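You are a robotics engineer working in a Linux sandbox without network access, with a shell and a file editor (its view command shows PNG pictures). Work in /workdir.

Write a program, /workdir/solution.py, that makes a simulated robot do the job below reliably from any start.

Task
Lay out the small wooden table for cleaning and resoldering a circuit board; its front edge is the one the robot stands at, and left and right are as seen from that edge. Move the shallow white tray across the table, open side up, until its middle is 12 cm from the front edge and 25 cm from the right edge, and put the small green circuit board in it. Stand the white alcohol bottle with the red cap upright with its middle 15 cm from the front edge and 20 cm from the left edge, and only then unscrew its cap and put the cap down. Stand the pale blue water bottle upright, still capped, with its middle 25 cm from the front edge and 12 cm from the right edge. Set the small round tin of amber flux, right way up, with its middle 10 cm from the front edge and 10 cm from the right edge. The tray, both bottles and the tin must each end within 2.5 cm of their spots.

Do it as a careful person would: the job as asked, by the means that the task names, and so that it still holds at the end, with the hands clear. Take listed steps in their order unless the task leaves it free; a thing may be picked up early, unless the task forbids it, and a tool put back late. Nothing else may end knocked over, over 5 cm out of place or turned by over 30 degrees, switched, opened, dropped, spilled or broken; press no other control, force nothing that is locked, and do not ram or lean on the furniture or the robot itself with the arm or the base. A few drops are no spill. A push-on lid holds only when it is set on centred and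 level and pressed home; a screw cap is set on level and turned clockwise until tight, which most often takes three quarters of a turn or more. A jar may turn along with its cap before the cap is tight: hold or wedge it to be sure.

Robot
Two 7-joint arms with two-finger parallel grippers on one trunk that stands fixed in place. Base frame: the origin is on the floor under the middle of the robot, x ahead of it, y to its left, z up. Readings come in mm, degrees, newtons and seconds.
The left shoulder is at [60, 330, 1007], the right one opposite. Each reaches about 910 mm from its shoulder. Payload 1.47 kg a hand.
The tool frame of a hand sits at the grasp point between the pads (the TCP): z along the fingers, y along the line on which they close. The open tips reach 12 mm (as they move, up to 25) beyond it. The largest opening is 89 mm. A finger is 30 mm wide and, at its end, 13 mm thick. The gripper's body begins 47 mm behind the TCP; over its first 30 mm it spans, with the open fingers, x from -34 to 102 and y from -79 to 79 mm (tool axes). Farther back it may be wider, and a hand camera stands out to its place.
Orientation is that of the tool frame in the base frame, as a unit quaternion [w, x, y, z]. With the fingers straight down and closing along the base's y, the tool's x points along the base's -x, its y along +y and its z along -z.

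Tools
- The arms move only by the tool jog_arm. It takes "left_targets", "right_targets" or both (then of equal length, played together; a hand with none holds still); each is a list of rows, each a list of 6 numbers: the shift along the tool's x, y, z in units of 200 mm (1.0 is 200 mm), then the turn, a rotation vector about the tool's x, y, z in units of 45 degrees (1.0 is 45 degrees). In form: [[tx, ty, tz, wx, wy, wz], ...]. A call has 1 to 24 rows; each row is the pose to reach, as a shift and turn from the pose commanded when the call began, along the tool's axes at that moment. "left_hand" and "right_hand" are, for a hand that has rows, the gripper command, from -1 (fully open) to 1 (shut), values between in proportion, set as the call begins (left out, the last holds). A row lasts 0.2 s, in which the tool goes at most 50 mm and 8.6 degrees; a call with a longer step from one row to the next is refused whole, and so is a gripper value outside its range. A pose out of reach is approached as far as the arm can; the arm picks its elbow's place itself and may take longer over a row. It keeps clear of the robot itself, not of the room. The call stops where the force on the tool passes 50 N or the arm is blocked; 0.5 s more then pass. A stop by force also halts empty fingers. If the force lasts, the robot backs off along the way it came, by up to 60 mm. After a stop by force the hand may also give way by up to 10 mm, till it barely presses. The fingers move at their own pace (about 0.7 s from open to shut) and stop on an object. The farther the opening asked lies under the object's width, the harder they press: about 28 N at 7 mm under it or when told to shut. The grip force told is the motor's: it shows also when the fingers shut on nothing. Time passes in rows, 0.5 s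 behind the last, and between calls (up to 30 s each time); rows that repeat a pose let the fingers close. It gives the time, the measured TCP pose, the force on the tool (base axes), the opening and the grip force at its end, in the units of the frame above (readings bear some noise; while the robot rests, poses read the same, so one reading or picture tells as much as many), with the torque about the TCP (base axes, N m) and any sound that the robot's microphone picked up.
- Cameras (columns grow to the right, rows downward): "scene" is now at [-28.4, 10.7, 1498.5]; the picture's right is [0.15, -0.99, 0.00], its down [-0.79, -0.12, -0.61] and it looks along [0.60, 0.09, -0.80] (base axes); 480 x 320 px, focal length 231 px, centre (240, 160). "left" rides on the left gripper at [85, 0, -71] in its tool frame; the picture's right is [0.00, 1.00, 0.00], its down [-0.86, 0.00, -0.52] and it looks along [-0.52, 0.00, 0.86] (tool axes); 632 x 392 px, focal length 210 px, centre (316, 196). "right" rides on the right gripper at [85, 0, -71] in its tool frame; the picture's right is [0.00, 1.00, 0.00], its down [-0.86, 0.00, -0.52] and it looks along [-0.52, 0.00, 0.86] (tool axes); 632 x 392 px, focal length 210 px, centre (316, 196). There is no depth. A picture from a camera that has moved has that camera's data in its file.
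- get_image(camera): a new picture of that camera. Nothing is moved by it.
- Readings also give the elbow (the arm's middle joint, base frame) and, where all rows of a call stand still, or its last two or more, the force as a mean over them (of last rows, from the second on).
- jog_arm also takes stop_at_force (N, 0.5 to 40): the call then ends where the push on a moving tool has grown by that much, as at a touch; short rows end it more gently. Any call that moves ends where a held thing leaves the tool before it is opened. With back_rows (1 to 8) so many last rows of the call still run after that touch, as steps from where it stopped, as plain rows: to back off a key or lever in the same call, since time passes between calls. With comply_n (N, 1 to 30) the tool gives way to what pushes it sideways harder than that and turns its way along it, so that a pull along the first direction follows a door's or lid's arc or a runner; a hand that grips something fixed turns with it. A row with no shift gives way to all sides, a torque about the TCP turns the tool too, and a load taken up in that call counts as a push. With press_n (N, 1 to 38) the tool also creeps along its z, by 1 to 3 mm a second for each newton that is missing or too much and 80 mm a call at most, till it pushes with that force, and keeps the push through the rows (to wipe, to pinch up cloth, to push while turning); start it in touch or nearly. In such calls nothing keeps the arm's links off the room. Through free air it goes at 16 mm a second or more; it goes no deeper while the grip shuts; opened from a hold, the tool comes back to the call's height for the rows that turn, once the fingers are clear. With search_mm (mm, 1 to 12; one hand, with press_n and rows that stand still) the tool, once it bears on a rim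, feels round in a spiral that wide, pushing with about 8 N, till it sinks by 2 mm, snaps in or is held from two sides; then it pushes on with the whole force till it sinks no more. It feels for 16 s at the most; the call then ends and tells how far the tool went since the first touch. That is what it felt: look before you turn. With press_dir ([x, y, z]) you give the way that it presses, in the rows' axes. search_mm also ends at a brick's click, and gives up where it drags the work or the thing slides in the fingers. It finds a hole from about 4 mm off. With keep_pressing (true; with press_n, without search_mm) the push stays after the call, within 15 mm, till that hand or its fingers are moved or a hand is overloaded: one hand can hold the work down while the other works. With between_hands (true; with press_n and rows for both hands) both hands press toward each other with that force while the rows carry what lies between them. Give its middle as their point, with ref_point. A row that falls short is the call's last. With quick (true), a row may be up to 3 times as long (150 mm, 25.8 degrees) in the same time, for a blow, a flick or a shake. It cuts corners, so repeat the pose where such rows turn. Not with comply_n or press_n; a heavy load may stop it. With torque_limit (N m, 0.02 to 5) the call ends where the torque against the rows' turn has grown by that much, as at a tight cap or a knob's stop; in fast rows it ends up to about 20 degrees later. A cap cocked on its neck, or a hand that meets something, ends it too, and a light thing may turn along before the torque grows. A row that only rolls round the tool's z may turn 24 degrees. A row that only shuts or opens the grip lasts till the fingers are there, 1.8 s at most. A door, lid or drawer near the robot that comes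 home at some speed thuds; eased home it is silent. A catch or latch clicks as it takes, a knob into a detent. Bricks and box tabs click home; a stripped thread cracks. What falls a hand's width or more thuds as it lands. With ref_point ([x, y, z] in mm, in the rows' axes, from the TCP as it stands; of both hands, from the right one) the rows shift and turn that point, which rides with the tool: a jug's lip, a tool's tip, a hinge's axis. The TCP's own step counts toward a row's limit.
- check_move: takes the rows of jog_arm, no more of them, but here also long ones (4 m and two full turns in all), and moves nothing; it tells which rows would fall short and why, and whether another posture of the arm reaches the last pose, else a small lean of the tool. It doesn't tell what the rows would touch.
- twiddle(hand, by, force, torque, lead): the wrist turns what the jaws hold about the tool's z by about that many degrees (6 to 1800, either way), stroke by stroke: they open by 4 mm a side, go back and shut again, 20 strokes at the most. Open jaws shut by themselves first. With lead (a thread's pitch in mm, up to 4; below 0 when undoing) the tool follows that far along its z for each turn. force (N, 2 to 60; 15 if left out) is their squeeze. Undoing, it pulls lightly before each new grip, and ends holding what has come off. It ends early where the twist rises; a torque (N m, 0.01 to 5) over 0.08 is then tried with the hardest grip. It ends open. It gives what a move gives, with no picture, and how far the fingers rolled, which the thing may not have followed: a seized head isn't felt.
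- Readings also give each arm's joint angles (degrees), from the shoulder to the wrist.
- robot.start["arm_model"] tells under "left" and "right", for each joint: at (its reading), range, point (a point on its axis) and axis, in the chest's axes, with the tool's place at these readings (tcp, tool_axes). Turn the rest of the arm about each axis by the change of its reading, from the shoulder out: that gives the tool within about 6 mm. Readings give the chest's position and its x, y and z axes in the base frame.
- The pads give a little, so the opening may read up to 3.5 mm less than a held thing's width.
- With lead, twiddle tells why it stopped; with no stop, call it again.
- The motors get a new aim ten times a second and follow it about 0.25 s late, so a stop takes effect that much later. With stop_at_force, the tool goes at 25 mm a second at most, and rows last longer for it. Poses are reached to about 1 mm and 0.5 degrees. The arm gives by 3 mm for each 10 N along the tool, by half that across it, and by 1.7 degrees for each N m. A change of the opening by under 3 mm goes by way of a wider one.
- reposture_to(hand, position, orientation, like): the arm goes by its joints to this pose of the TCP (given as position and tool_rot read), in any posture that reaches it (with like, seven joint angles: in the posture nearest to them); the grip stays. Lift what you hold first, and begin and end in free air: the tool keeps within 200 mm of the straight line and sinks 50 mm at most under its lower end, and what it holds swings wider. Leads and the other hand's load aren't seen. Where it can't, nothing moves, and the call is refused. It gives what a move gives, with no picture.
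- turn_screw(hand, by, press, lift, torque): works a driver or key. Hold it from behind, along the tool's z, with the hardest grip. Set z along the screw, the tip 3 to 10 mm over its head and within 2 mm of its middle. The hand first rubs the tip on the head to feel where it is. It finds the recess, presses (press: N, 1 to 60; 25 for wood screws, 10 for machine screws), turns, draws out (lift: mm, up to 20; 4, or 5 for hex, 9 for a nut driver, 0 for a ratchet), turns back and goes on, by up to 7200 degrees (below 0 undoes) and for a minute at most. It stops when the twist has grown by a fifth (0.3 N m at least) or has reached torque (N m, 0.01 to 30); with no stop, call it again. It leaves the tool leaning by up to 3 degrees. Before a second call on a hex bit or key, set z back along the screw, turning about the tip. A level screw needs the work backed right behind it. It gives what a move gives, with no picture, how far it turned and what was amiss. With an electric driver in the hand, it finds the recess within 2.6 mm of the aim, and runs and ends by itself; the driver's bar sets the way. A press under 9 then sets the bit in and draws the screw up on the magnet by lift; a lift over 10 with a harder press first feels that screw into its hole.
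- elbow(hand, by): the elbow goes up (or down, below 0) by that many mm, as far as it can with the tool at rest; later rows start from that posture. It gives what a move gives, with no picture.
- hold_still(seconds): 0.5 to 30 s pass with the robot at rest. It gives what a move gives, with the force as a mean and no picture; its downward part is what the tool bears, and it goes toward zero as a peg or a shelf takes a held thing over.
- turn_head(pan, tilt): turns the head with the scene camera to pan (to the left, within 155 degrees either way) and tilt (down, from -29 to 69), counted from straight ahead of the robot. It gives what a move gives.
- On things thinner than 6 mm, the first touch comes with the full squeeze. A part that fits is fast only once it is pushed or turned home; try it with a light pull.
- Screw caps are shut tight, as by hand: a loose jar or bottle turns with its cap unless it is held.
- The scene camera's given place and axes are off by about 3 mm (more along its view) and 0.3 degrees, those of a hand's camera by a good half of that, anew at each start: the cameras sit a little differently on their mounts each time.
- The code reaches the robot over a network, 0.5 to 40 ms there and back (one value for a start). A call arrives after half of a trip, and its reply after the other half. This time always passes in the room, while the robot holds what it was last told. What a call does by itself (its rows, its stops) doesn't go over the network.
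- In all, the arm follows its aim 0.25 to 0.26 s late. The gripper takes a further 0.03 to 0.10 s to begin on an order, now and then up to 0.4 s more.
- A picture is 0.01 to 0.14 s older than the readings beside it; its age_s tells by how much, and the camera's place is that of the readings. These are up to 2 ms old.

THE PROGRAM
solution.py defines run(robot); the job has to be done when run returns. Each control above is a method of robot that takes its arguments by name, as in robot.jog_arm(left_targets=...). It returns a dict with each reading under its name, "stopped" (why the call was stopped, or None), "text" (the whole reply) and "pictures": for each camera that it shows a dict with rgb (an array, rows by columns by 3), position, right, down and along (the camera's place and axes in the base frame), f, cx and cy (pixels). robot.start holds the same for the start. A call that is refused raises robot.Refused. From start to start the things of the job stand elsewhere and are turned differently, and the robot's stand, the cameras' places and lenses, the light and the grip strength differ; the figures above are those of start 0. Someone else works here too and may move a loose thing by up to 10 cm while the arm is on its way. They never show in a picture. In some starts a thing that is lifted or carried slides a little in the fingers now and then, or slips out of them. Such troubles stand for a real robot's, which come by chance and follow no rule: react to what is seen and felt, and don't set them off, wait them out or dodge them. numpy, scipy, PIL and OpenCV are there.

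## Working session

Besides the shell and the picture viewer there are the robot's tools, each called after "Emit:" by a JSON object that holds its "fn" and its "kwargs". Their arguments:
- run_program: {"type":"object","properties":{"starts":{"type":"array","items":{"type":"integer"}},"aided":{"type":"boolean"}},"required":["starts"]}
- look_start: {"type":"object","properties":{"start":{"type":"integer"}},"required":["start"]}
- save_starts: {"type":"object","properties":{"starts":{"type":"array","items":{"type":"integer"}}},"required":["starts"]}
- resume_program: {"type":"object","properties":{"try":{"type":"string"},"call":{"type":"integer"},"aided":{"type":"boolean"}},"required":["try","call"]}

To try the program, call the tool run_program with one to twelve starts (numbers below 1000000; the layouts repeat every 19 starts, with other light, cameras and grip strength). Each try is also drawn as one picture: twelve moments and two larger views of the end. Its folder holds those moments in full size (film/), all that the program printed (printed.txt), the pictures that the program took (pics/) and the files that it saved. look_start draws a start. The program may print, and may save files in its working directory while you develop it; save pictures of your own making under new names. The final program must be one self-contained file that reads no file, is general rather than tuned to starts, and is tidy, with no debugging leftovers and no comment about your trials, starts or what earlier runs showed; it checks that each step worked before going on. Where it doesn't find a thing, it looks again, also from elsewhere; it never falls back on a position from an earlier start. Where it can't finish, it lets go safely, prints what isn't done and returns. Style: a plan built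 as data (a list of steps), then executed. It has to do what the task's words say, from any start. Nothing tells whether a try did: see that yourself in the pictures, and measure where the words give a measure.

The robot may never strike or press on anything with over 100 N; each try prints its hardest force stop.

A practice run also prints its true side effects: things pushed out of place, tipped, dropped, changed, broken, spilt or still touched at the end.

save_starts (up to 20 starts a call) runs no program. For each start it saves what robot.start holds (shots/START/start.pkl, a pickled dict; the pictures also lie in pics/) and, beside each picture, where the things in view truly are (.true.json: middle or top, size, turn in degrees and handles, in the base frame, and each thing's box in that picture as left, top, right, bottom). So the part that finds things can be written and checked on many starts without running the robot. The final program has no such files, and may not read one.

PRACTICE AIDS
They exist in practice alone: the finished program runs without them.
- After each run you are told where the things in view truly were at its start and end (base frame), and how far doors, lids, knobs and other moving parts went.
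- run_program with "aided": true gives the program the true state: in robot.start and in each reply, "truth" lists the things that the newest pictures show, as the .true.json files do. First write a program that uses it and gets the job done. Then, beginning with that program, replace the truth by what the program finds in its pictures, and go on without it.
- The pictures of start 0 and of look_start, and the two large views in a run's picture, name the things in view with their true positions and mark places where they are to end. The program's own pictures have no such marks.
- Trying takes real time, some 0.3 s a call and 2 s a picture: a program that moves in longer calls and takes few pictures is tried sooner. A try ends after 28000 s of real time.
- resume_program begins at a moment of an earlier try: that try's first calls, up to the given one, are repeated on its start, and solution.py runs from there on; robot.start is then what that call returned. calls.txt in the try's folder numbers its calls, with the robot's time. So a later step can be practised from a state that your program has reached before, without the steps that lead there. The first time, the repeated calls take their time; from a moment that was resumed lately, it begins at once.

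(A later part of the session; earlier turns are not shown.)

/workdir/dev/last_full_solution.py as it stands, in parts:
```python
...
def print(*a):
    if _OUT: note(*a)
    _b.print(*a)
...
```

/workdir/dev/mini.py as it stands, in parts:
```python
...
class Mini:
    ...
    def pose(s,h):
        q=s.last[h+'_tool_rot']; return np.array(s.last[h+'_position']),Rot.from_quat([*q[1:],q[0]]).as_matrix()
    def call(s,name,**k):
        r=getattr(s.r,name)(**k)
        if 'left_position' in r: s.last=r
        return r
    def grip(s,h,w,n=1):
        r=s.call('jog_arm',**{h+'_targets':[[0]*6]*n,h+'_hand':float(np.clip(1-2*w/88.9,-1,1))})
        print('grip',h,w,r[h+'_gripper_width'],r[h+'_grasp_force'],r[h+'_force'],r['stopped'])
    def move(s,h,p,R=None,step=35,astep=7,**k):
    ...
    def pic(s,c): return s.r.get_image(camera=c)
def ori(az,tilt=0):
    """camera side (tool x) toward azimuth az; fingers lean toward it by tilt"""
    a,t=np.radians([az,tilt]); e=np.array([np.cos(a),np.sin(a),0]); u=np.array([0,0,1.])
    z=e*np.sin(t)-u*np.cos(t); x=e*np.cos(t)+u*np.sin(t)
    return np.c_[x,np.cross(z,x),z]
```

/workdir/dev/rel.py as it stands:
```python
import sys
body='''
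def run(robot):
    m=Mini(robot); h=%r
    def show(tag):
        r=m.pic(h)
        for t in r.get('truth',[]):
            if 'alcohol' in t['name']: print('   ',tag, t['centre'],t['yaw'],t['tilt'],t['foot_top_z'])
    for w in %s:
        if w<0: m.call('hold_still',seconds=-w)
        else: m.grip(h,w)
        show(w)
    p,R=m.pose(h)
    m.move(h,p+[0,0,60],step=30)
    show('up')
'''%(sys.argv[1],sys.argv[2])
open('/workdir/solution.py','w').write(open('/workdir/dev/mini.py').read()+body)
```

View /workdir/view/m.png

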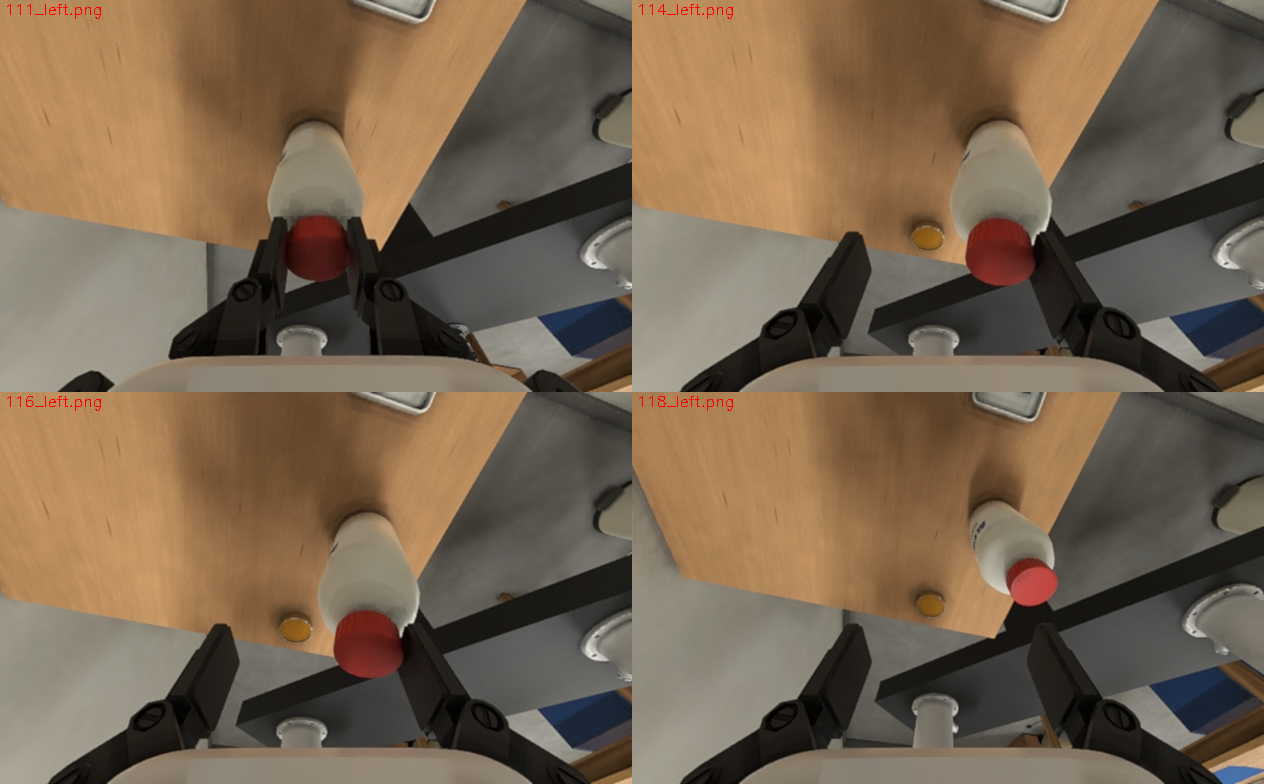

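View /workdir/runs/018_start32/film.png

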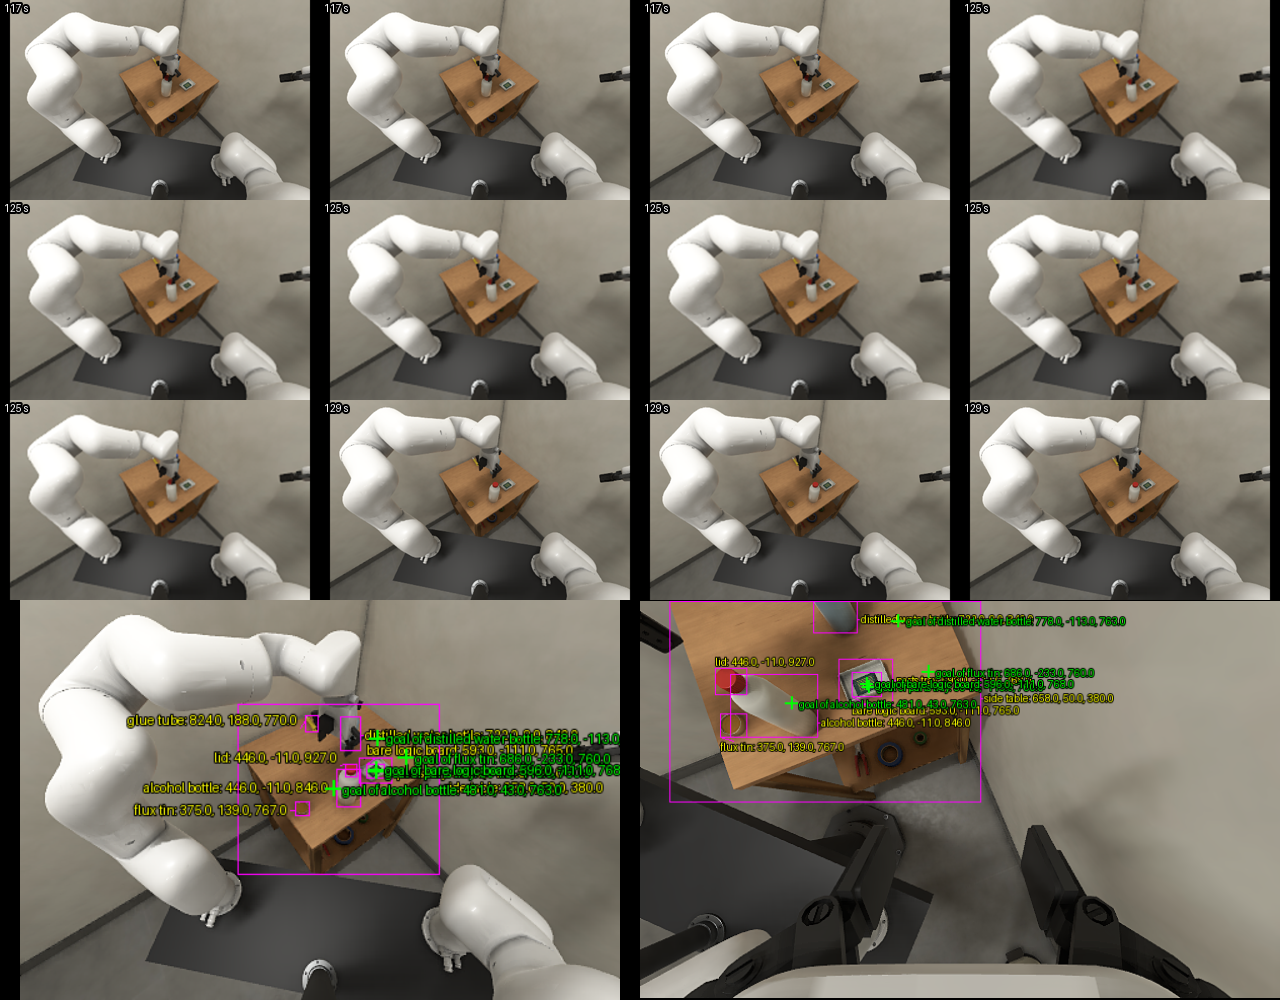

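```bash
cd /workdir; python3 dev/rel.py left "[31,67]"
```

```text
(no output)
```

Emit:
{"fn": "resume_program", "kwargs": {"try": "015_start32", "call": 90, "aided": true}}

```text
start 32: the program ran to its end; ended at 123 s after 6 calls; force stops 0; side effects: none; picture: runs/019_start32/film.png
truly, at the start (base frame, mm): parts tray middle [684.0, 207.0, 768.0], turned -45.0 degrees; side table top [629.0, -177.0, 760.0], turned -45.0 degrees; bare logic board middle [556.0, 66.0, 761.0], turned 8.0 degrees; alcohol bottle middle [449.0, 238.0, 846.0], turned -102.0 degrees; side table middle [658.0, 50.0, 380.0], turned -45.0 degrees; distilled water bottle middle [722.0, 9.0, 846.0], turned -105.0 degrees; flux tin middle [375.0, 139.0, 767.0], turned -18.0 degrees; lid middle [449.0, 238.0, 927.0], turned -102.0 degrees; lid middle [722.0, 9.0, 927.0], turned -105.0 degrees
truly, at the end (base frame, mm): parts tray middle [596.0, -111.0, 768.0], turned -45.0 degrees; side table top [629.0, -177.0, 760.0], turned -45.0 degrees; bare logic board middle [593.0, -111.0, 765.0], turned -44.0 degrees; alcohol bottle middle [477.0, 46.0, 846.0], turned -117.0 degrees; side table middle [658.0, 50.0, 380.0], turned -45.0 degrees; distilled water bottle middle [722.0, 9.0, 846.0], turned -105.0 degrees; flux tin middle [375.0, 139.0, 767.0], turned -18.0 degrees; lid middle [477.0, 46.0, 927.0], turned -117.0 degrees; glue tube middle [824.0, 188.0, 770.0], turned 35.0 degrees
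grip left 31 34.8 9.2 [0.1, 0.0, -2.1] None
    31 [477.0, 45.0, 847.0] -117.0 1 [760.0, 933.0]
grip left 67 67.2 0.0 [0.0, 0.0, -0.7] None
    67 [477.0, 46.0, 846.0] -117.0 0 [760.0, 932.0]
move left [ 477.   44. 1001.] err [-1.9 -0.8  0.4] 0.0 J [22.9, 5.6, 12.2, 104.6, -1.1, 70.0, 5.1] F [-0.4, -1.0, 0.3] w 67.2 None
    up [477.0, 46.0, 846.0] -117.0 0 [760.0, 932.0]
```

```bash
cd /workdir; python3 dev/rel.py left "[38,67]"
```

```text
(no output)
```

Emit:
{"fn": "resume_program", "kwargs": {"try": "015_start32", "call": 90, "aided": true}}

```text
start 32: the program ran to its end; ended at 123 s after 6 calls; force stops 0; side effects: none; picture: runs/020_start32/film.png
truly, at the start (base frame, mm): parts tray middle [684.0, 207.0, 768.0], turned -45.0 degrees; side table top [629.0, -177.0, 760.0], turned -45.0 degrees; bare logic board middle [556.0, 66.0, 761.0], turned 8.0 degrees; alcohol bottle middle [449.0, 238.0, 846.0], turned -102.0 degrees; side table middle [658.0, 50.0, 380.0], turned -45.0 degrees; distilled water bottle middle [722.0, 9.0, 846.0], turned -105.0 degrees; flux tin middle [375.0, 139.0, 767.0], turned -18.0 degrees; lid middle [449.0, 238.0, 927.0], turned -102.0 degrees; lid middle [722.0, 9.0, 927.0], turned -105.0 degrees
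truly, at the end (base frame, mm): parts tray middle [596.0, -111.0, 768.0], turned -45.0 degrees; side table top [629.0, -177.0, 760.0], turned -45.0 degrees; bare logic board middle [593.0, -111.0, 765.0], turned -44.0 degrees; alcohol bottle middle [463.0, 23.0, 846.0], turned -119.0 degrees; side table middle [658.0, 50.0, 380.0], turned -45.0 degrees; distilled water bottle middle [722.0, 9.0, 846.0], turned -105.0 degrees; flux tin middle [375.0, 139.0, 767.0], turned -18.0 degrees; lid middle [463.0, 23.0, 927.0], turned -119.0 degrees; glue tube middle [824.0, 188.0, 770.0], turned 35.0 degrees
grip left 38 37.8 0.4 [-0.1, -0.4, 0.3] None
    38 [476.0, 42.0, 846.0] -116.0 1 [760.0, 933.0]
grip left 67 67.0 0.2 [-0.3, -0.7, 0.0] None
    67 [467.0, 27.0, 848.0] -117.0 3 [760.0, 936.0]
move left [ 477.   45. 1001.] err [-2.  -0.5  1. ] 0.2 J [22.9, 5.5, 12.2, 104.7, -1.1, 70.0, 5.1] F [-1.0, 0.3, 0.3] w 67.0 None
    up [463.0, 23.0, 846.0] -119.0 0 [760.0, 932.0]
```

```bash
cd /workdir; python3 dev/rel.py left "[45,55,67]"
```

```text
(no output)
```

Emit:
{"fn": "resume_program", "kwargs": {"try": "015_start32", "call": 90, "aided": true}}

```text
start 32: the program ran to its end; ended at 123 s after 8 calls; force stops 0; side effects: none; picture: runs/021_start32/film.png
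truly, at the start (base frame, mm): parts tray middle [684.0, 207.0, 768.0], turned -45.0 degrees; side table top [629.0, -177.0, 760.0], turned -45.0 degrees; bare logic board middle [556.0, 66.0, 761.0], turned 8.0 degrees; alcohol bottle middle [449.0, 238.0, 846.0], turned -102.0 degrees; side table middle [658.0, 50.0, 380.0], turned -45.0 degrees; distilled water bottle middle [722.0, 9.0, 846.0], turned -105.0 degrees; flux tin middle [375.0, 139.0, 767.0], turned -18.0 degrees; lid middle [449.0, 238.0, 927.0], turned -102.0 degrees; lid middle [722.0, 9.0, 927.0], turned -105.0 degrees
truly, at the end (base frame, mm): parts tray middle [596.0, -111.0, 768.0], turned -45.0 degrees; side table top [629.0, -177.0, 760.0], turned -45.0 degrees; bare logic board middle [593.0, -111.0, 765.0], turned -44.0 degrees; alcohol bottle middle [459.0, 12.0, 846.0], turned -117.0 degrees; side table middle [658.0, 50.0, 380.0], turned -45.0 degrees; distilled water bottle middle [722.0, 9.0, 846.0], turned -105.0 degrees; flux tin middle [375.0, 139.0, 767.0], turned -18.0 degrees; lid middle [459.0, 12.0, 927.0], turned -117.0 degrees; glue tube middle [824.0, 188.0, 770.0], turned 35.0 degrees
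grip left 45 44.6 0.3 [0.0, -0.2, -0.4] None
    45 [474.0, 39.0, 846.0] -116.0 1 [760.0, 933.0]
grip left 55 54.8 0.1 [0.0, -0.6, -2.0] None
    55 [471.0, 35.0, 847.0] -116.0 1 [760.0, 934.0]
grip left 67 66.3 0.0 [0.3, -0.7, -1.3] None
    67 [465.0, 24.0, 849.0] -116.0 6 [759.0, 938.0]
move left [ 477.   45. 1001.] err [1.  0.4 0.2] 0.1 J [22.8, 5.9, 12.1, 104.4, -1.3, 69.9, 4.9] F [0.2, -0.2, 0.7] w 66.6 None
    up [459.0, 12.0, 846.0] -117.0 0 [760.0, 932.0]
```

```bash
cd /workdir; cat > dev/rel.py <<'E'
import sys
body='''
def run(robot):
    m=Mini(robot); h=%r
    def show(tag):
        r=m.pic(h)
        for t in r.get('truth',[]):
            if 'alcohol' in t['name']: print('   ',tag, t['centre'],t['yaw'],t['tilt'],t['foot_top_z'])
    for w in %s:
        if isinstance(w,tuple): m.move(h,m.pose(h)[0]+[0,0,w[0]])
        elif w<0: m.call('hold_still',seconds=-w); print(m.last[h+'_force'])
        else: m.grip(h,w)
        show(w)
    p,R=m.pose(h)
    m.move(h,p+[0,0,60],step=30)
    show('up')
'''%(sys.argv[1],sys.argv[2])
open('/workdir/solution.py','w').write(open('/workdir/dev/mini.py').read()+body)
E
python3 dev/rel.py left "[(-1.5,),-1,67,-1]"; grep -n -A14 "TRANSFER alcohol" runs/014_start12/printed.txt runs/014_start12/trace.txt runs/014_start5/printed.txt runs/014_start5/trace.txt 2>/dev/null| cut -c1-220
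```

```text
runs/014_start12/printed.txt:29:TRANSFER alcohol bottle left turn345 w35 lean0 shift0 [200. 150.   0.  45.] cpu 7.7
runs/014_start12/printed.txt-30-    54.6 reposture R [ 470.8 -285.9  400.3   67.2   34.9] J[-39, -43, -3, 131, 30, 77, -67] w71.4 g0.1 F[0.0, 0.0, -0.3] dq=3.9  r2.8
runs/014_start12/printed.txt-31-    56.9 reposture L [ 47.7 240.3 240.4  29.9  -0.2] J[16, -15, 1, 127, 0, 68, 2] w88.8 g0.1 F[0.1, -0.5, 0.1] dq=0.8  r2.7
runs/014_start12/printed.txt-32-    57.8 jog_arm   L [ 47.5 240.5 240.5  29.9  -0.2] J[16, -15, 1, 127, 0, 68, 2] w66.7 g0.0 F[0.7, -0.6, -0.5] {'left_hand': -0.51}  r1.1
runs/014_start12/printed.txt-33-    58.7 jog_arm   L [ 46.8 239.8 240.2  29.8   0.2] J[16, -16, 1, 128, 0, 68, 2] w66.7 g0.0 F[-0.6, -0.1, -0.9]   r1.0
runs/014_start12/printed.txt-34-    60.0 jog_arm   L [ 46.3 241.3 202.8  30.2   0. ] J[16, -14, 1, 132, 0, 62, 2] w66.7 g0.0 F[-0.5, 0.0, -0.2]   r1.6
runs/014_start12/printed.txt-35-    61.4 jog_arm   L [ 47.6 239.6 181.   30.1  -0.1] J[16, -13, 1, 135, 0, 58, 2] w66.7 g0.1 F[-0.3, 0.4, 1.1] {'stop_at_force': 3}  r1.8
runs/014_start12/printed.txt-36-    62.5 jog_arm   L [ 47.5 239.8 181.1  30.1   0. ] J[16, -13, 1, 135, 0, 58, 2] w35.0 g28.2 F[-0.3, 0.9, 1.5] {'left_hand': 0.48}  r1.8
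runs/014_start12/printed.txt-37-    63.4 jog_arm   L [ 47.2 241.  200.4  30.1  -0.2] J[16, -14, 1, 132, 0, 62, 2] w35.0 g28.1 F[0.4, 0.7, -1.7]   r2.2
runs/014_start12/printed.txt-38-    66.6 jog_arm   L [200.4 149.3 201.9  15.    0.5] J[25, 8, 10, 109, -1, 63, 5] w35.0 g28.0 F[-0.4, 0.5, -1.4]   r8.0
runs/014_start12/printed.txt-39-    68.3 jog_arm   L [200.4 149.6 181.4  15.   -0.1] J[25, 9, 10, 110, -2, 61, 6] w35.0 g27.9 F[0.1, 0.5, -3.1] {'stop_at_force': 3} stopped in row 2 (left hand): the force on the tool cha
runs/014_start12/printed.txt-40-    69.4 jog_arm   L [200.2 149.6 181.   15.1   0.1] J[25, 9, 10, 110, -2, 60, 6] w66.8 g0.1 F[-0.5, 1.1, -1.1] {'left_hand': -0.51}  r2.4
runs/014_start12/printed.txt-41-    70.8 jog_arm   L [199.1 149.6 241.2  15.    0.1] J[25, 6, 10, 104, -1, 70, 5] w66.8 g0.2 F[-0.1, -0.5, 0.4]   r2.7
runs/014_start12/printed.txt:42:TRANSFER alcohol bottle left turn330 w35 lean0 shift0 [200. 150.   0.  45.] cpu 8.9
runs/014_start12/printed.txt-43-    72.2 reposture L [187.8 196.8 240.7  15.    0.1] J[22, 6, 8, 104, -1, 70, 0] w66.8 g0.1 F[0.2, 0.1, -0.1] dq=7.7  r1.7
runs/014_start12/printed.txt-44-    72.9 jog_arm   L [187.2 196.8 240.5  15.    0.1] J[22, 6, 8, 104, -1, 70, 0] w66.8 g0.1 F[0.7, 0.0, 0.7] {'left_hand': -0.51}  r0.9
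runs/014_start12/printed.txt-45-    73.8 jog_arm   L [189.  197.5 240.8  15.    0.1] J[22, 6, 8, 104, -1, 70, 0] w66.8 g0.0 F[-0.2, -0.7, 1.0]   r1.1
runs/014_start12/printed.txt-46-    75.2 jog_arm   L [187.1 197.2 202.7  15.   -0.4] J[21, 8, 8, 108, -1, 64, 0] w66.8 g0.1 F[-1.0, 0.1, 0.6]   r1.8
runs/014_start12/printed.txt-47-    76.5 jog_arm   L [187.4 197.6 180.1  15.    0.2] J[21, 9, 8, 111, -1, 60, 0] w66.8 g0.1 F[0.5, 0.0, -0.4] {'stop_at_force': 3}  r2.0
runs/014_start12/printed.txt-48-    77.7 jog_arm   L [187.6 197.4 180.5  15.1   0.2] J[21, 9, 8, 111, -1, 60, 0] w34.8 g27.8 F[-0.9, 0.3, -0.2] {'left_hand': 0.48}  r2.0
runs/014_start12/printed.txt-49-    78.8 jog_arm   L [188.3 197.8 200.6  15.1   0.1] J[21, 8, 8, 108, -1, 64, 0] w34.8 g28.1 F[-0.2, 0.2, -3.1]   r2.7
runs/014_start12/printed.txt-50-    80.1 jog_arm   L [199.7 149.6 201.2  15.1   0.2] J[24, 8, 10, 109, -1, 63, 5] w34.8 g27.7 F[-0.8, 0.5, -2.3]   r3.5
runs/014_start12/printed.txt-51-    81.8 jog_arm   L [199.6 148.7 180.6  15.1   0.2] J[24, 9, 10, 111, -2, 60, 6] w34.8 g28.4 F[-0.4, -0.8, -1.5] {'stop_at_force': 3} stopped in row 2 (left hand): the force on the tool c
runs/014_start12/printed.txt-52-    83.0 jog_arm   L [199.7 148.8 180.6  15.1   0.2] J[24, 9, 10, 111, -2, 60, 6] w66.7 g0.1 F[-0.2, -0.4, 0.3] {'left_hand': -0.51}  r1.9
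runs/014_start12/printed.txt-53-    84.3 jog_arm   L [199.9 148.9 240.   15.1   0.2] J[24, 6, 11, 104, -2, 70, 6] w66.7 g0.0 F[-1.0, -0.6, -0.2]   r2.1
runs/014_start12/printed.txt-54-UNSCREW alcohol bottle right turn90 w69 lean85 shift0 left turn255 w35 lean0 shift0 cpu 9.7
runs/014_start12/printed.txt-55-    86.7 reposture L [-215.1  373.8  399.5   29.9   35. ] J[-51, -43, 0, 131, 32, 78, -69] w66.7 g0.0 F[-0.3, 0.5, -0.3] dq=0.2  r3.3
runs/014_start12/printed.txt-56-    88.9 reposture R [243.2 104.8 269.  135.2  84.8] J[-22, 6, 34, 130, 92, 76, -136] w71.4 g0.1 F[-0.2, 0.5, 0.2] dq=3.0  r3.0
--
runs/014_start5/printed.txt:57:TRANSFER alcohol bottle left turn345 w35 lean0 shift0 [200. 150.   0.  45.] cpu 9.8
runs/014_start5/printed.txt-58-    90.9 reposture R [ 471.6 -284.8  400.1   67.5   35. ] J[-40, -43, -2, 131, 30, 77, -67] w71.0 g0.0 F[-0.6, 0.1, -0.3] dq=3.5  r3.2
runs/014_start5/printed.txt-59-    93.7 reposture L [124.8 338.8 241.1  29.9  -0.2] J[10, 7, 2, 103, 0, 70, -4] w88.5 g0.0 F[0.3, 0.4, 0.0] dq=1.7  r3.1
runs/014_start5/printed.txt-60-    95.6 jog_arm   L [125.3 338.4 241.1  29.9  -0.2] J[10, 7, 2, 103, 0, 70, -4] w67.1 g0.0 F[0.5, -0.8, 0.9] {'left_hand': -0.51}  r2.4
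runs/014_start5/printed.txt-61-    96.4 jog_arm   L [127.  339.  240.3  29.8   0.3] J[10, 7, 2, 103, 0, 70, -3] w67.1 g0.2 F[0.3, -0.3, -0.3]   r1.0
runs/014_start5/printed.txt-62-    97.7 jog_arm   L [124.4 338.7 201.9  30.3  -0.2] J[10, 8, 2, 108, 0, 64, -3] w67.1 g0.1 F[-0.4, 0.7, -0.3]   r1.6
runs/014_start5/printed.txt-63-    99.1 jog_arm   L [125.3 338.9 181.1  29.8   0.2] J[10, 9, 2, 110, 0, 60, -4] w67.1 g0.0 F[-0.5, -0.4, 0.3] {'stop_at_force': 3}  r1.7
runs/014_start5/printed.txt-64-   100.2 jog_arm   L [125.3 338.8 181.1  29.8   0.3] J[10, 9, 2, 110, 0, 60, -3] w34.9 g27.9 F[0.8, 0.2, 0.3] {'left_hand': 0.48}  r1.9
runs/014_start5/printed.txt-65-   101.2 jog_arm   L [125.8 338.8 200.6  30.3  -0.1] J[10, 8, 2, 108, 0, 64, -4] w34.9 g27.9 F[-0.3, -1.4, -2.7]   r2.1
runs/014_start5/printed.txt-66-   104.5 jog_arm   L [199.2 149.4 201.   15.   -0.1] J[22, 8, 13, 108, -2, 64, 6] w34.9 g28.4 F[-0.4, -0.3, -2.7]   r8.1
runs/014_start5/printed.txt-67-   106.2 jog_arm   L [199.2 149.1 181.3  14.9  -0.1] J[22, 9, 13, 111, -2, 61, 6] w34.9 g27.9 F[-0.3, 0.6, -2.4] {'stop_at_force': 3} stopped in row 2 (left hand): the force on the tool cha
runs/014_start5/printed.txt-68-   107.3 jog_arm   L [199.2 149.  181.   14.9  -0.1] J[22, 9, 13, 111, -2, 61, 6] w66.8 g0.2 F[0.1, -0.4, -0.5] {'left_hand': -0.51}  r2.1
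runs/014_start5/printed.txt-69-   108.7 jog_arm   L [200.2 149.5 241.2  14.9   0. ] J[22, 7, 13, 103, -2, 70, 5] w66.8 g0.1 F[0.2, -0.7, 0.5]   r2.7
runs/014_start5/printed.txt:70:TRANSFER alcohol bottle right turn45 w35 lean0 shift0 [200. 150.   0.  45.] cpu 10.8
runs/014_start5/printed.txt-71-   111.4 reposture L [-215.   372.9  399.9   29.7   35.3] J[-50, -43, -1, 131, 32, 78, -69] w66.8 g0.0 F[-1.0, 0.3, -0.4] dq=0.9  r3.4
runs/014_start5/printed.txt-72-   114.4 reposture R [207.6 104.8 240.5  90.2   0.1] J[38, 8, 2, 102, 0, 70, -4] w71.0 g0.1 F[0.3, -0.4, -0.6] dq=2.5  r3.9
runs/014_start5/printed.txt-73-   115.9 jog_arm   R [206.4 104.3 240.6  90.2  -0. ] J[38, 8, 3, 102, 0, 70, -4] w67.2 g0.1 F[-0.1, 0.5, 0.1] {'right_hand': -0.51}  r1.7
runs/014_start5/printed.txt-74-   116.7 jog_arm   R [207.6 104.8 240.8  89.7   0.1] J[38, 8, 2, 102, 0, 70, -4] w67.2 g0.0 F[-0.2, 0.1, -0.3]   r1.0
runs/014_start5/printed.txt-75-   118.0 jog_arm   R [206.5 104.4 202.9  90.2  -0.2] J[38, 9, 3, 106, 0, 65, -4] w67.2 g0.0 F[-0.7, -0.5, -0.4]   r1.6
runs/014_start5/printed.txt-76-   119.4 jog_arm   R [205.6 104.8 180.4  90.2   0.1] J[38, 10, 3, 109, -1, 61, -4] w67.2 g0.1 F[0.1, -0.9, 0.0] {'stop_at_force': 3}  r1.7
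runs/014_start5/printed.txt-77-   120.5 jog_arm   R [206.3 104.5 180.3  90.2   0.3] J[38, 10, 3, 109, -1, 61, -4] w35.0 g27.7 F[0.0, -0.1, 0.9] {'right_hand': 0.48}  r1.9
runs/014_start5/printed.txt-78-   121.8 jog_arm   R [207.6 104.4 200.9  89.7   0. ] J[38, 9, 3, 106, -1, 64, -4] w35.0 g27.8 F[-0.1, 0.2, -1.7]   r2.8
runs/014_start5/printed.txt-79-   123.2 jog_arm   R [200.5 149.9 199.5  90.    0. ] J[38, 18, 4, 95, -1, 67, -3] w35.0 g27.7 F[-0.1, 0.1, -2.3]   r3.0
runs/014_start5/printed.txt-80-   124.8 jog_arm   R [200.7 150.5 180.5  90.    0. ] J[38, 19, 4, 97, -1, 64, -3] w35.0 g28.2 F[0.3, 0.2, 0.0] {'stop_at_force': 3} stopped in row 2 (right hand): the force on the tool chan
runs/014_start5/printed.txt-81-   126.0 jog_arm   R [200.6 150.6 180.5  90.    0. ] J[38, 19, 4, 97, -1, 64, -3] w66.5 g0.0 F[-0.3, -0.3, -0.9] {'right_hand': -0.51}  r1.8
runs/014_start5/printed.txt-82-   127.1 jog_arm   R [199.4 150.8 240.8  90.2  -0.3] J[38, 17, 4, 89, -1, 74, -3] w66.5 g0.0 F[-1.0, -0.7, -0.1]   r1.7
runs/014_start5/printed.txt-83-UNSCREW alcohol bottle right turn90 w69 lean85 shift0 left turn255 w35 lean0 shift0 cpu 11.6
runs/014_start5/printed.txt-84-   129.4 reposture R [250.3 163.5 292.7 123.   42. ] J[17, 7, 7, 106, 46, 58, -71] w66.5 g0.0 F[0.0, 0.2, 0.1] dq=4.5  r3.3
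```

Emit:
{"fn": "resume_program", "kwargs": {"try": "015_start32", "call": 90, "aided": true}}

```text
start 32: the program ran to its end; ended at 126 s after 10 calls; force stops 0; side effects: none; picture: runs/022_start32/film.png
truly, at the start (base frame, mm): parts tray middle [684.0, 207.0, 768.0], turned -45.0 degrees; side table top [629.0, -177.0, 760.0], turned -45.0 degrees; bare logic board middle [556.0, 66.0, 761.0], turned 8.0 degrees; alcohol bottle middle [449.0, 238.0, 846.0], turned -102.0 degrees; side table middle [658.0, 50.0, 380.0], turned -45.0 degrees; distilled water bottle middle [722.0, 9.0, 846.0], turned -105.0 degrees; flux tin middle [375.0, 139.0, 767.0], turned -18.0 degrees; lid middle [449.0, 238.0, 927.0], turned -102.0 degrees; lid middle [722.0, 9.0, 927.0], turned -105.0 degrees
truly, at the end (base frame, mm): parts tray middle [596.0, -111.0, 768.0], turned -45.0 degrees; side table top [629.0, -177.0, 760.0], turned -45.0 degrees; bare logic board middle [593.0, -111.0, 765.0], turned -44.0 degrees; alcohol bottle middle [477.0, 46.0, 846.0], turned -117.0 degrees; side table middle [658.0, 50.0, 380.0], turned -45.0 degrees; distilled water bottle middle [722.0, 9.0, 846.0], turned -105.0 degrees; flux tin middle [375.0, 139.0, 767.0], turned -18.0 degrees; lid middle [477.0, 46.0, 927.0], turned -117.0 degrees; glue tube middle [824.0, 188.0, 770.0], turned 35.0 degrees
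move left [477.  44. 940.] err [0.4 0.  1.4] 0.0 J [23.0, 8.4, 11.9, 111.4, -1.9, 60.5, 5.4] F [0.0, 0.6, 1.9] w 34.8 None
    (-1.5,) [477.0, 45.0, 846.0] -117.0 1 [760.0, 933.0]
[1.1, 0.4, 1.8]
    -1 [477.0, 45.0, 846.0] -117.0 1 [760.0, 933.0]
grip left 67 66.9 0.1 [-0.5, 0.6, -0.9] None
    67 [477.0, 46.0, 846.0] -117.0 0 [760.0, 932.0]
[-0.3, -1.2, 0.0]
    -1 [477.0, 46.0, 846.0] -117.0 0 [760.0, 932.0]
move left [ 477.   45. 1001.] err [-1.7 -0.5 -0.9] 0.2 J [22.9, 5.6, 12.2, 105.0, -1.1, 69.6, 5.1] F [0.5, -0.1, -0.8] w 66.9 None
    up [477.0, 46.0, 846.0] -117.0 0 [760.0, 932.0]
```

```bash
cd /workdir; grep -n -E " (66.6|68.3|69.4) s" runs/014_start12/calls.txt;  grep -n -E " (104.5|106.2|107.3) s" runs/014_start5/calls.txt; python3 dev/rel.py left "[67,-1]"
```

```text
55:55 66.6 s jog_arm
56:56 66.6 s get_image
57:57 68.3 s jog_arm
58:58 69.4 s jog_arm
91:91 104.5 s jog_arm
92:92 104.5 s get_image
93:93 106.2 s jog_arm
94:94 107.3 s jog_arm
```

Emit:
{"fn": "resume_program", "kwargs": {"try": "014_start12", "call": 57, "aided": true}}

```text
start 12: the program ran to its end; ended at 72 s after 6 calls; force stops 0; side effects: none; picture: runs/023_start12/film.png
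truly, at the start (base frame, mm): parts tray middle [580.0, 91.0, 768.0], turned -45.0 degrees; side table top [629.0, -177.0, 760.0], turned -45.0 degrees; bare logic board middle [497.0, 39.0, 761.0], turned 50.0 degrees; alcohol bottle middle [437.0, 215.0, 846.0], turned 148.0 degrees; side table middle [658.0, 50.0, 380.0], turned -45.0 degrees; distilled water bottle middle [656.0, 180.0, 846.0], turned -77.0 degrees; flux tin middle [341.0, 92.0, 767.0], turned 115.0 degrees; lid middle [437.0, 215.0, 927.0], turned 148.0 degrees; lid middle [656.0, 180.0, 927.0], turned -77.0 degrees
truly, at the end (base frame, mm): parts tray middle [594.0, -112.0, 768.0], turned -45.0 degrees; side table top [629.0, -177.0, 760.0], turned -45.0 degrees; bare logic board middle [595.0, -113.0, 765.0], turned 134.0 degrees; alcohol bottle middle [482.0, 41.0, 846.0], turned 133.0 degrees; side table middle [658.0, 50.0, 380.0], turned -45.0 degrees; distilled water bottle middle [656.0, 180.0, 846.0], turned -77.0 degrees; flux tin middle [341.0, 92.0, 767.0], turned 115.0 degrees; lid middle [482.0, 41.0, 927.0], turned 133.0 degrees; lid middle [656.0, 180.0, 927.0], turned -77.0 degrees
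grip left 67 66.9 0.1 [0.8, -0.2, -0.1] None
    67 [482.0, 41.0, 846.0] 133.0 0 [760.0, 932.0]
[-1.0, -0.5, 0.4]
    -1 [482.0, 41.0, 846.0] 133.0 0 [760.0, 932.0]
move left [ 481.   42. 1001.] err [-1.7  0.8  0.7] 0.4 J [24.1, 6.0, 10.8, 104.2, -1.2, 69.5, 5.3] F [0.6, -0.2, -0.1] w 66.9 None
    up [482.0, 41.0, 846.0] 133.0 0 [760.0, 932.0]
```

```bash
cd /workdir; python3 dev/rel.py left "[(-2,),31,41,67,-1]"
```

```text
(no output)
```

Emit:
{"fn": "resume_program", "kwargs": {"try": "014_start12", "call": 57, "aided": true}}

```text
start 12: the program ran to its end; ended at 76 s after 12 calls; force stops 0; side effects: none; picture: runs/024_start12/film.png
truly, at the start (base frame, mm): parts tray middle [580.0, 91.0, 768.0], turned -45.0 degrees; side table top [629.0, -177.0, 760.0], turned -45.0 degrees; bare logic board middle [497.0, 39.0, 761.0], turned 50.0 degrees; alcohol bottle middle [437.0, 215.0, 846.0], turned 148.0 degrees; side table middle [658.0, 50.0, 380.0], turned -45.0 degrees; distilled water bottle middle [656.0, 180.0, 846.0], turned -77.0 degrees; flux tin middle [341.0, 92.0, 767.0], turned 115.0 degrees; lid middle [437.0, 215.0, 927.0], turned 148.0 degrees; lid middle [656.0, 180.0, 927.0], turned -77.0 degrees
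truly, at the end (base frame, mm): parts tray middle [594.0, -112.0, 768.0], turned -45.0 degrees; side table top [629.0, -177.0, 760.0], turned -45.0 degrees; bare logic board middle [595.0, -113.0, 765.0], turned 134.0 degrees; alcohol bottle middle [469.0, 21.0, 846.0], turned 133.0 degrees; side table middle [658.0, 50.0, 380.0], turned -45.0 degrees; distilled water bottle middle [656.0, 180.0, 846.0], turned -77.0 degrees; flux tin middle [341.0, 92.0, 767.0], turned 115.0 degrees; lid middle [469.0, 21.0, 927.0], turned 133.0 degrees; lid middle [656.0, 180.0, 927.0], turned -77.0 degrees
move left [481.  42. 939.] err [ 0.1 -0.2  2. ] 0.0 J [24.2, 9.1, 10.6, 110.5, -1.6, 60.4, 5.5] F [0.8, -0.5, 1.6] w 34.9 None
    (-2,) [482.0, 42.0, 846.0] 134.0 0 [760.0, 932.0]
grip left 31 34.9 9.6 [0.3, -0.5, -2.7] None
    31 [481.0, 42.0, 846.0] 134.0 0 [760.0, 933.0]
grip left 41 41.2 0.7 [0.2, -0.8, 0.9] None
    41 [480.0, 36.0, 847.0] 133.0 2 [760.0, 934.0]
grip left 67 67.3 0.7 [1.4, -0.5, 1.9] None
    67 [471.0, 23.0, 848.0] 133.0 3 [759.0, 936.0]
[0.0, -0.5, 1.1]
    -1 [471.0, 24.0, 848.0] 133.0 3 [759.0, 936.0]
move left [ 481.   42. 1002.] err [-0.6  0.4 -2.2] 0.4 J [24.1, 6.3, 10.8, 104.2, -1.2, 69.1, 5.3] F [-0.4, -0.5, 0.4] w 67.3 None
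    up [469.0, 21.0, 846.0] 133.0 0 [760.0, 932.0]
```

```bash
cd /workdir; python3 dev/rel.py left "[31,67,-1]"
```

```text
(no output)
```

Emit:
{"fn": "resume_program", "kwargs": {"try": "014_start12", "call": 57, "aided": true}}

```text
start 12: the program ran to its end; ended at 73 s after 8 calls; force stops 0; side effects: none; picture: runs/025_start12/film.png
truly, at the start (base frame, mm): parts tray middle [580.0, 91.0, 768.0], turned -45.0 degrees; side table top [629.0, -177.0, 760.0], turned -45.0 degrees; bare logic board middle [497.0, 39.0, 761.0], turned 50.0 degrees; alcohol bottle middle [437.0, 215.0, 846.0], turned 148.0 degrees; side table middle [658.0, 50.0, 380.0], turned -45.0 degrees; distilled water bottle middle [656.0, 180.0, 846.0], turned -77.0 degrees; flux tin middle [341.0, 92.0, 767.0], turned 115.0 degrees; lid middle [437.0, 215.0, 927.0], turned 148.0 degrees; lid middle [656.0, 180.0, 927.0], turned -77.0 degrees
truly, at the end (base frame, mm): parts tray middle [594.0, -112.0, 768.0], turned -45.0 degrees; side table top [629.0, -177.0, 760.0], turned -45.0 degrees; bare logic board middle [595.0, -113.0, 765.0], turned 134.0 degrees; alcohol bottle middle [482.0, 41.0, 846.0], turned 134.0 degrees; side table middle [658.0, 50.0, 380.0], turned -45.0 degrees; distilled water bottle middle [656.0, 180.0, 846.0], turned -77.0 degrees; flux tin middle [341.0, 92.0, 767.0], turned 115.0 degrees; lid middle [482.0, 41.0, 927.0], turned 134.0 degrees; lid middle [656.0, 180.0, 927.0], turned -77.0 degrees
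grip left 31 34.9 9.5 [0.9, -0.4, -0.4] None
    31 [482.0, 42.0, 846.0] 134.0 0 [760.0, 932.0]
grip left 67 67.2 0.1 [0.8, -0.1, 0.2] None
    67 [482.0, 41.0, 846.0] 134.0 0 [760.0, 932.0]
[-0.6, -0.8, 0.3]
    -1 [482.0, 41.0, 846.0] 134.0 0 [760.0, 932.0]
move left [ 480.   42. 1001.] err [-0.1  0.6  0.4] 0.1 J [24.1, 6.2, 10.8, 104.1, -1.3, 69.4, 5.3] F [0.1, 0.2, -0.7] w 67.2 None
    up [482.0, 41.0, 846.0] 134.0 0 [760.0, 932.0]
```

```bash
cd /workdir; cat > dev/rel2.py <<'E'
import sys
body='''
import builtins,io,contextlib
def run(robot):
    m=Mini(robot); h='left'; rng=np.random.default_rng(%d)
    out=open('res.txt','w'); t0=time.time()
    m.pic(h)
    def bottle():
        r=m.last if 'truth' in m.last and LIVE else m.pic(h)
        t=[t for t in r['truth'] if 'alcohol' in t['name']][0]
        return np.array(t['centre'][:2]),t['tilt'],t['yaw']
    home=m.pose(h)[0][:2].copy()
    def quiet(f,*a,**k):
        with contextlib.redirect_stdout(io.StringIO()): return f(*a,**k)
    def release():
        c0=bottle()[0]; quiet(m.grip,h,55); c1,tilt,yaw=bottle()
        return (c1-c0)@m.pose(h)[1][:2,1],tilt,yaw
    def free():
        for k in range(5):
            d,tilt,yaw=release()
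            res.append((round(d),tilt))
            if abs(d)<5 and tilt<1: return yaw
            quiet(m.grip,h,23)
    res=[]; free()
    for i in range(%d):
        for floor,squeeze in %s:
            az=-30+rng.uniform(-15,15); R=ori(az); z=760+floor+24.6
            c=bottle()[0]+rng.normal(0,1,2)
            quiet(m.move,h,[*c,z],R)
            quiet(m.grip,h,35-squeeze); z1=m.pose(h)[0][2]
            quiet(m.move,h,[*home,z+15],R)
            quiet(m.move,h,[*home,z-5],R,stop_at_force=3)
            f=m.last[h+'_force']; z2=m.pose(h)[0][2]
            res=[]; yaw=free()
            builtins.print(floor,squeeze,'z',round(z1-760-24.6,1),round(z2-760-24.6,1),'rel',None if yaw is None else round((yaw-az)%%360),f[2],res,'STUCK' if len(res)>1 else '',round(time.time()-t0),file=out,flush=True)
            if yaw is None: return
LIVE=%s
'''%(int(sys.argv[1]),int(sys.argv[2]),sys.argv[3],sys.argv[4])
open('/workdir/solution.py','w').write(open('/workdir/dev/mini.py').read()+body)
E
python3 dev/rel2.py 1 12 "[(156,12)]" True
```

```text
(no output)
```

Emit:
{"fn": "resume_program", "kwargs": {"try": "015_start32", "call": 90, "aided": true}}

```text
start 32: the program ran to its end; ended at 143 s after 25 calls; force stops 0; side effects: alcohol bottle/cap is still touched; picture: runs/026_start32/film.png
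truly, at the start (base frame, mm): parts tray middle [684.0, 207.0, 768.0], turned -45.0 degrees; side table top [629.0, -177.0, 760.0], turned -45.0 degrees; bare logic board middle [556.0, 66.0, 761.0], turned 8.0 degrees; alcohol bottle middle [449.0, 238.0, 846.0], turned -102.0 degrees; side table middle [658.0, 50.0, 380.0], turned -45.0 degrees; distilled water bottle middle [722.0, 9.0, 846.0], turned -105.0 degrees; flux tin middle [375.0, 139.0, 767.0], turned -18.0 degrees; lid middle [449.0, 238.0, 927.0], turned -102.0 degrees; lid middle [722.0, 9.0, 927.0], turned -105.0 degrees
truly, at the end (base frame, mm): parts tray middle [596.0, -111.0, 768.0], turned -45.0 degrees; side table top [629.0, -177.0, 760.0], turned -45.0 degrees; bare logic board middle [593.0, -111.0, 765.0], turned -44.0 degrees; alcohol bottle middle [473.0, 36.0, 849.0], turned -113.0 degrees; side table middle [658.0, 50.0, 380.0], turned -45.0 degrees; distilled water bottle middle [722.0, 9.0, 846.0], turned -105.0 degrees; flux tin middle [375.0, 139.0, 767.0], turned -18.0 degrees; lid middle [478.0, 43.0, 929.0], turned -113.0 degrees; glue tube middle [824.0, 188.0, 770.0], turned 35.0 degrees
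```

```bash
cd /workdir; cat runs/026_start32/res.txt
```

```text
156 12 z 157.4 157.9 rel None -2.1 [(6, 2), (5, 2), (5, 1), (8, 3), (6, 3)] STUCK 44
```

```bash
cd /workdir; cat > dev/rel3.py <<'E'
import sys
body='''
import builtins,io,contextlib
def run(robot):
    m=Mini(robot); h='left'; rng=np.random.default_rng(%d)
    out=open('res.txt','w'); t0=time.time()
    m.pic(h)
    def bottle():
        t=[t for t in m.last['truth'] if 'alcohol' in t['name']][0]
        return np.array(t['centre'][:2]),t['tilt'],t['yaw']
    def quiet(f,*a,**k):
        with contextlib.redirect_stdout(io.StringIO()): return f(*a,**k)
    def out_of_it():
        p,R=m.pose(h); quiet(m.move,h,p+[0,0,30],step=8); quiet(m.grip,h,60,n=3)
        quiet(m.move,h,[*bottle()[0],p[2]+30])
    quiet(m.grip,h,31); quiet(m.grip,h,45); out_of_it()
    for floor,squeeze,rel in %s:
        c,tilt,yaw=bottle()
        if tilt>0: builtins.print('tilted',tilt,file=out); return
        R=ori(yaw+rel); z=760+floor+24.6
        quiet(m.move,h,[*c,z],R)
        quiet(m.grip,h,35-squeeze); z1=m.pose(h)[0][2]; w=m.last[h+'_gripper_width']
        c0,_,yaw0=bottle(); y=m.pose(h)[1][:,1]; az=np.degrees(np.arctan2(y[1],y[0]))+90
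        quiet(m.grip,h,51); c1,tilt,_=bottle(); d=(c1-c0)@y[:2]; stuck=abs(d)>3 or tilt>0
        builtins.print(floor,squeeze,rel,'z',round(z1-760-24.6,1),'rel',round((az-yaw0)%%360,1),'w',w,'d',round(d),tilt,'STUCK' if stuck else '',round(time.time()-t0),file=out,flush=True)
        if stuck: out_of_it()
'''%(int(sys.argv[1]),sys.argv[2])
open('/workdir/solution.py','w').write(open('/workdir/dev/mini.py').read()+body)
E
python3 dev/rel3.py 1 "[(156,12,r) for r in range(70,116,1)]"
```

```text
(no output)
```

Emit:
{"fn": "resume_program", "kwargs": {"try": "015_start32", "call": 90, "aided": true}}

```text
start 32: the program ran to its end; ended at 261 s after 147 calls; force stops 0; side effects: none; picture: runs/027_start32/film.png
truly, at the start (base frame, mm): parts tray middle [684.0, 207.0, 768.0], turned -45.0 degrees; side table top [629.0, -177.0, 760.0], turned -45.0 degrees; bare logic board middle [556.0, 66.0, 761.0], turned 8.0 degrees; alcohol bottle middle [449.0, 238.0, 846.0], turned -102.0 degrees; side table middle [658.0, 50.0, 380.0], turned -45.0 degrees; distilled water bottle middle [722.0, 9.0, 846.0], turned -105.0 degrees; flux tin middle [375.0, 139.0, 767.0], turned -18.0 degrees; lid middle [449.0, 238.0, 927.0], turned -102.0 degrees; lid middle [722.0, 9.0, 927.0], turned -105.0 degrees
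truly, at the end (base frame, mm): parts tray middle [596.0, -111.0, 768.0], turned -45.0 degrees; side table top [629.0, -177.0, 760.0], turned -45.0 degrees; bare logic board middle [593.0, -111.0, 765.0], turned -44.0 degrees; alcohol bottle middle [469.0, 32.0, 846.0], turned -116.0 degrees; side table middle [658.0, 50.0, 380.0], turned -45.0 degrees; distilled water bottle middle [722.0, 9.0, 846.0], turned -105.0 degrees; flux tin middle [375.0, 139.0, 767.0], turned -18.0 degrees; lid middle [469.0, 32.0, 927.0], turned -116.0 degrees; glue tube middle [824.0, 188.0, 770.0], turned 35.0 degrees
```

```bash
cd /workdir; cat runs/027_start32/res.txt
```

```text
156 12 70 z 156.0 rel 69.8 w 34.6 d 0 0  17
156 12 71 z 156.3 rel 71.0 w 34.8 d 0 0  23
156 12 72 z 155.4 rel 72.0 w 34.5 d 0 0  29
156 12 73 z 156.2 rel 72.9 w 34.3 d -1 0  34
156 12 74 z 155.4 rel 74.3 w 34.5 d 0 0  40
156 12 75 z 156.8 rel 74.8 w 34.3 d 0 0  45
156 12 76 z 155.6 rel 76.3 w 34.5 d 0 0  51
156 12 77 z 156.9 rel 76.8 w 34.7 d 0 0  57
156 12 78 z 156.3 rel 78.1 w 34.4 d 0 0  62
156 12 79 z 156.5 rel 79.0 w 34.4 d 1 0  67
156 12 80 z 155.9 rel 80.0 w 34.0 d 0 0  73
156 12 81 z 156.1 rel 81.0 w 34.2 d 0 0  78
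156 12 82 z 156.1 rel 82.0 w 34.4 d 0 0  83
156 12 83 z 155.9 rel 83.0 w 34.6 d 0 0  88
156 12 84 z 156.0 rel 84.0 w 34.8 d 0 0  93
156 12 85 z 156.1 rel 84.8 w 34.7 d 0 0  98
156 12 86 z 155.7 rel 86.3 w 34.9 d 0 0  104
156 12 87 z 155.9 rel 86.9 w 34.8 d 0 0  109
156 12 88 z 155.9 rel 88.2 w 34.9 d 0 0  114
156 12 89 z 156.0 rel 88.6 w 34.8 d 0 0  119
156 12 90 z 156.1 rel 90.2 w 35.1 d 0 0  124
156 12 91 z 156.1 rel 91.2 w 34.9 d 0 0  130
156 12 92 z 155.3 rel 91.7 w 35.0 d 0 0  135
156 12 93 z 156.6 rel 93.1 w 34.9 d 0 0  140
156 12 94 z 156.2 rel 94.0 w 34.9 d 1 0  145
156 12 95 z 155.3 rel 95.1 w 34.7 d 0 0  150
156 12 96 z 156.2 rel 95.9 w 34.7 d 0 0  155
156 12 97 z 155.3 rel 96.9 w 34.3 d 0 0  160
156 12 98 z 156.5 rel 97.9 w 34.4 d 0 0  165
156 12 99 z 155.4 rel 99.4 w 34.7 d 0 0  170
156 12 100 z 156.9 rel 99.9 w 34.5 d 10 1 STUCK 175
156 12 101 z 156.1 rel 100.9 w 34.4 d 0 0  187
156 12 102 z 156.3 rel 101.9 w 34.3 d 0 0  192
156 12 103 z 156.3 rel 103.4 w 34.4 d 0 0  198
156 12 104 z 155.9 rel 103.8 w 34.4 d 0 0  203
156 12 105 z 156.1 rel 104.7 w 33.9 d 0 0  208
156 12 106 z 156.0 rel 106.1 w 34.2 d 1 0  213
156 12 107 z 155.9 rel 107.2 w 34.4 d 0 0  218
156 12 108 z 156.0 rel 108.1 w 34.5 d 0 0  223
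156 12 109 z 156.1 rel 108.5 w 35.0 d 0 0  227
156 12 110 z 156.3 rel 110.2 w 34.9 d 0 0  231
156 12 111 z 156.2 rel 111.1 w 34.8 d -1 0  235
156 12 112 z 156.0 rel 112.0 w 34.7 d 0 0  240
156 12 113 z 155.3 rel 113.0 w 34.8 d 0 0  245
156 12 114 z 156.3 rel 113.9 w 34.9 d 0 0  250
156 12 115 z 155.5 rel 115.0 w 34.8 d 1 0  255
```

```bash
cd /workdir; python3 dev/rel3.py 1 "[(f,12,r) for r in (87,95,100,104) for f in np.arange(154,167.1,0.5)]"
```

```text
(no output)
```

Emit:
{"fn": "resume_program", "kwargs": {"try": "015_start32", "call": 90, "aided": true}}

```text
start 32: the program ran to its end; ended at 457 s after 345 calls; force stops 0; side effects: none; picture: runs/028_start32/film.png
truly, at the start (base frame, mm): parts tray middle [684.0, 207.0, 768.0], turned -45.0 degrees; side table top [629.0, -177.0, 760.0], turned -45.0 degrees; bare logic board middle [556.0, 66.0, 761.0], turned 8.0 degrees; alcohol bottle middle [449.0, 238.0, 846.0], turned -102.0 degrees; side table middle [658.0, 50.0, 380.0], turned -45.0 degrees; distilled water bottle middle [722.0, 9.0, 846.0], turned -105.0 degrees; flux tin middle [375.0, 139.0, 767.0], turned -18.0 degrees; lid middle [449.0, 238.0, 927.0], turned -102.0 degrees; lid middle [722.0, 9.0, 927.0], turned -105.0 degrees
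truly, at the end (base frame, mm): parts tray middle [596.0, -111.0, 768.0], turned -45.0 degrees; side table top [629.0, -177.0, 760.0], turned -45.0 degrees; bare logic board middle [593.0, -111.0, 765.0], turned -44.0 degrees; alcohol bottle middle [461.0, 41.0, 846.0], turned -112.0 degrees; side table middle [658.0, 50.0, 380.0], turned -45.0 degrees; distilled water bottle middle [722.0, 9.0, 846.0], turned -105.0 degrees; flux tin middle [375.0, 139.0, 767.0], turned -18.0 degrees; lid middle [461.0, 41.0, 927.0], turned -112.0 degrees; glue tube middle [824.0, 188.0, 770.0], turned 35.0 degrees
```

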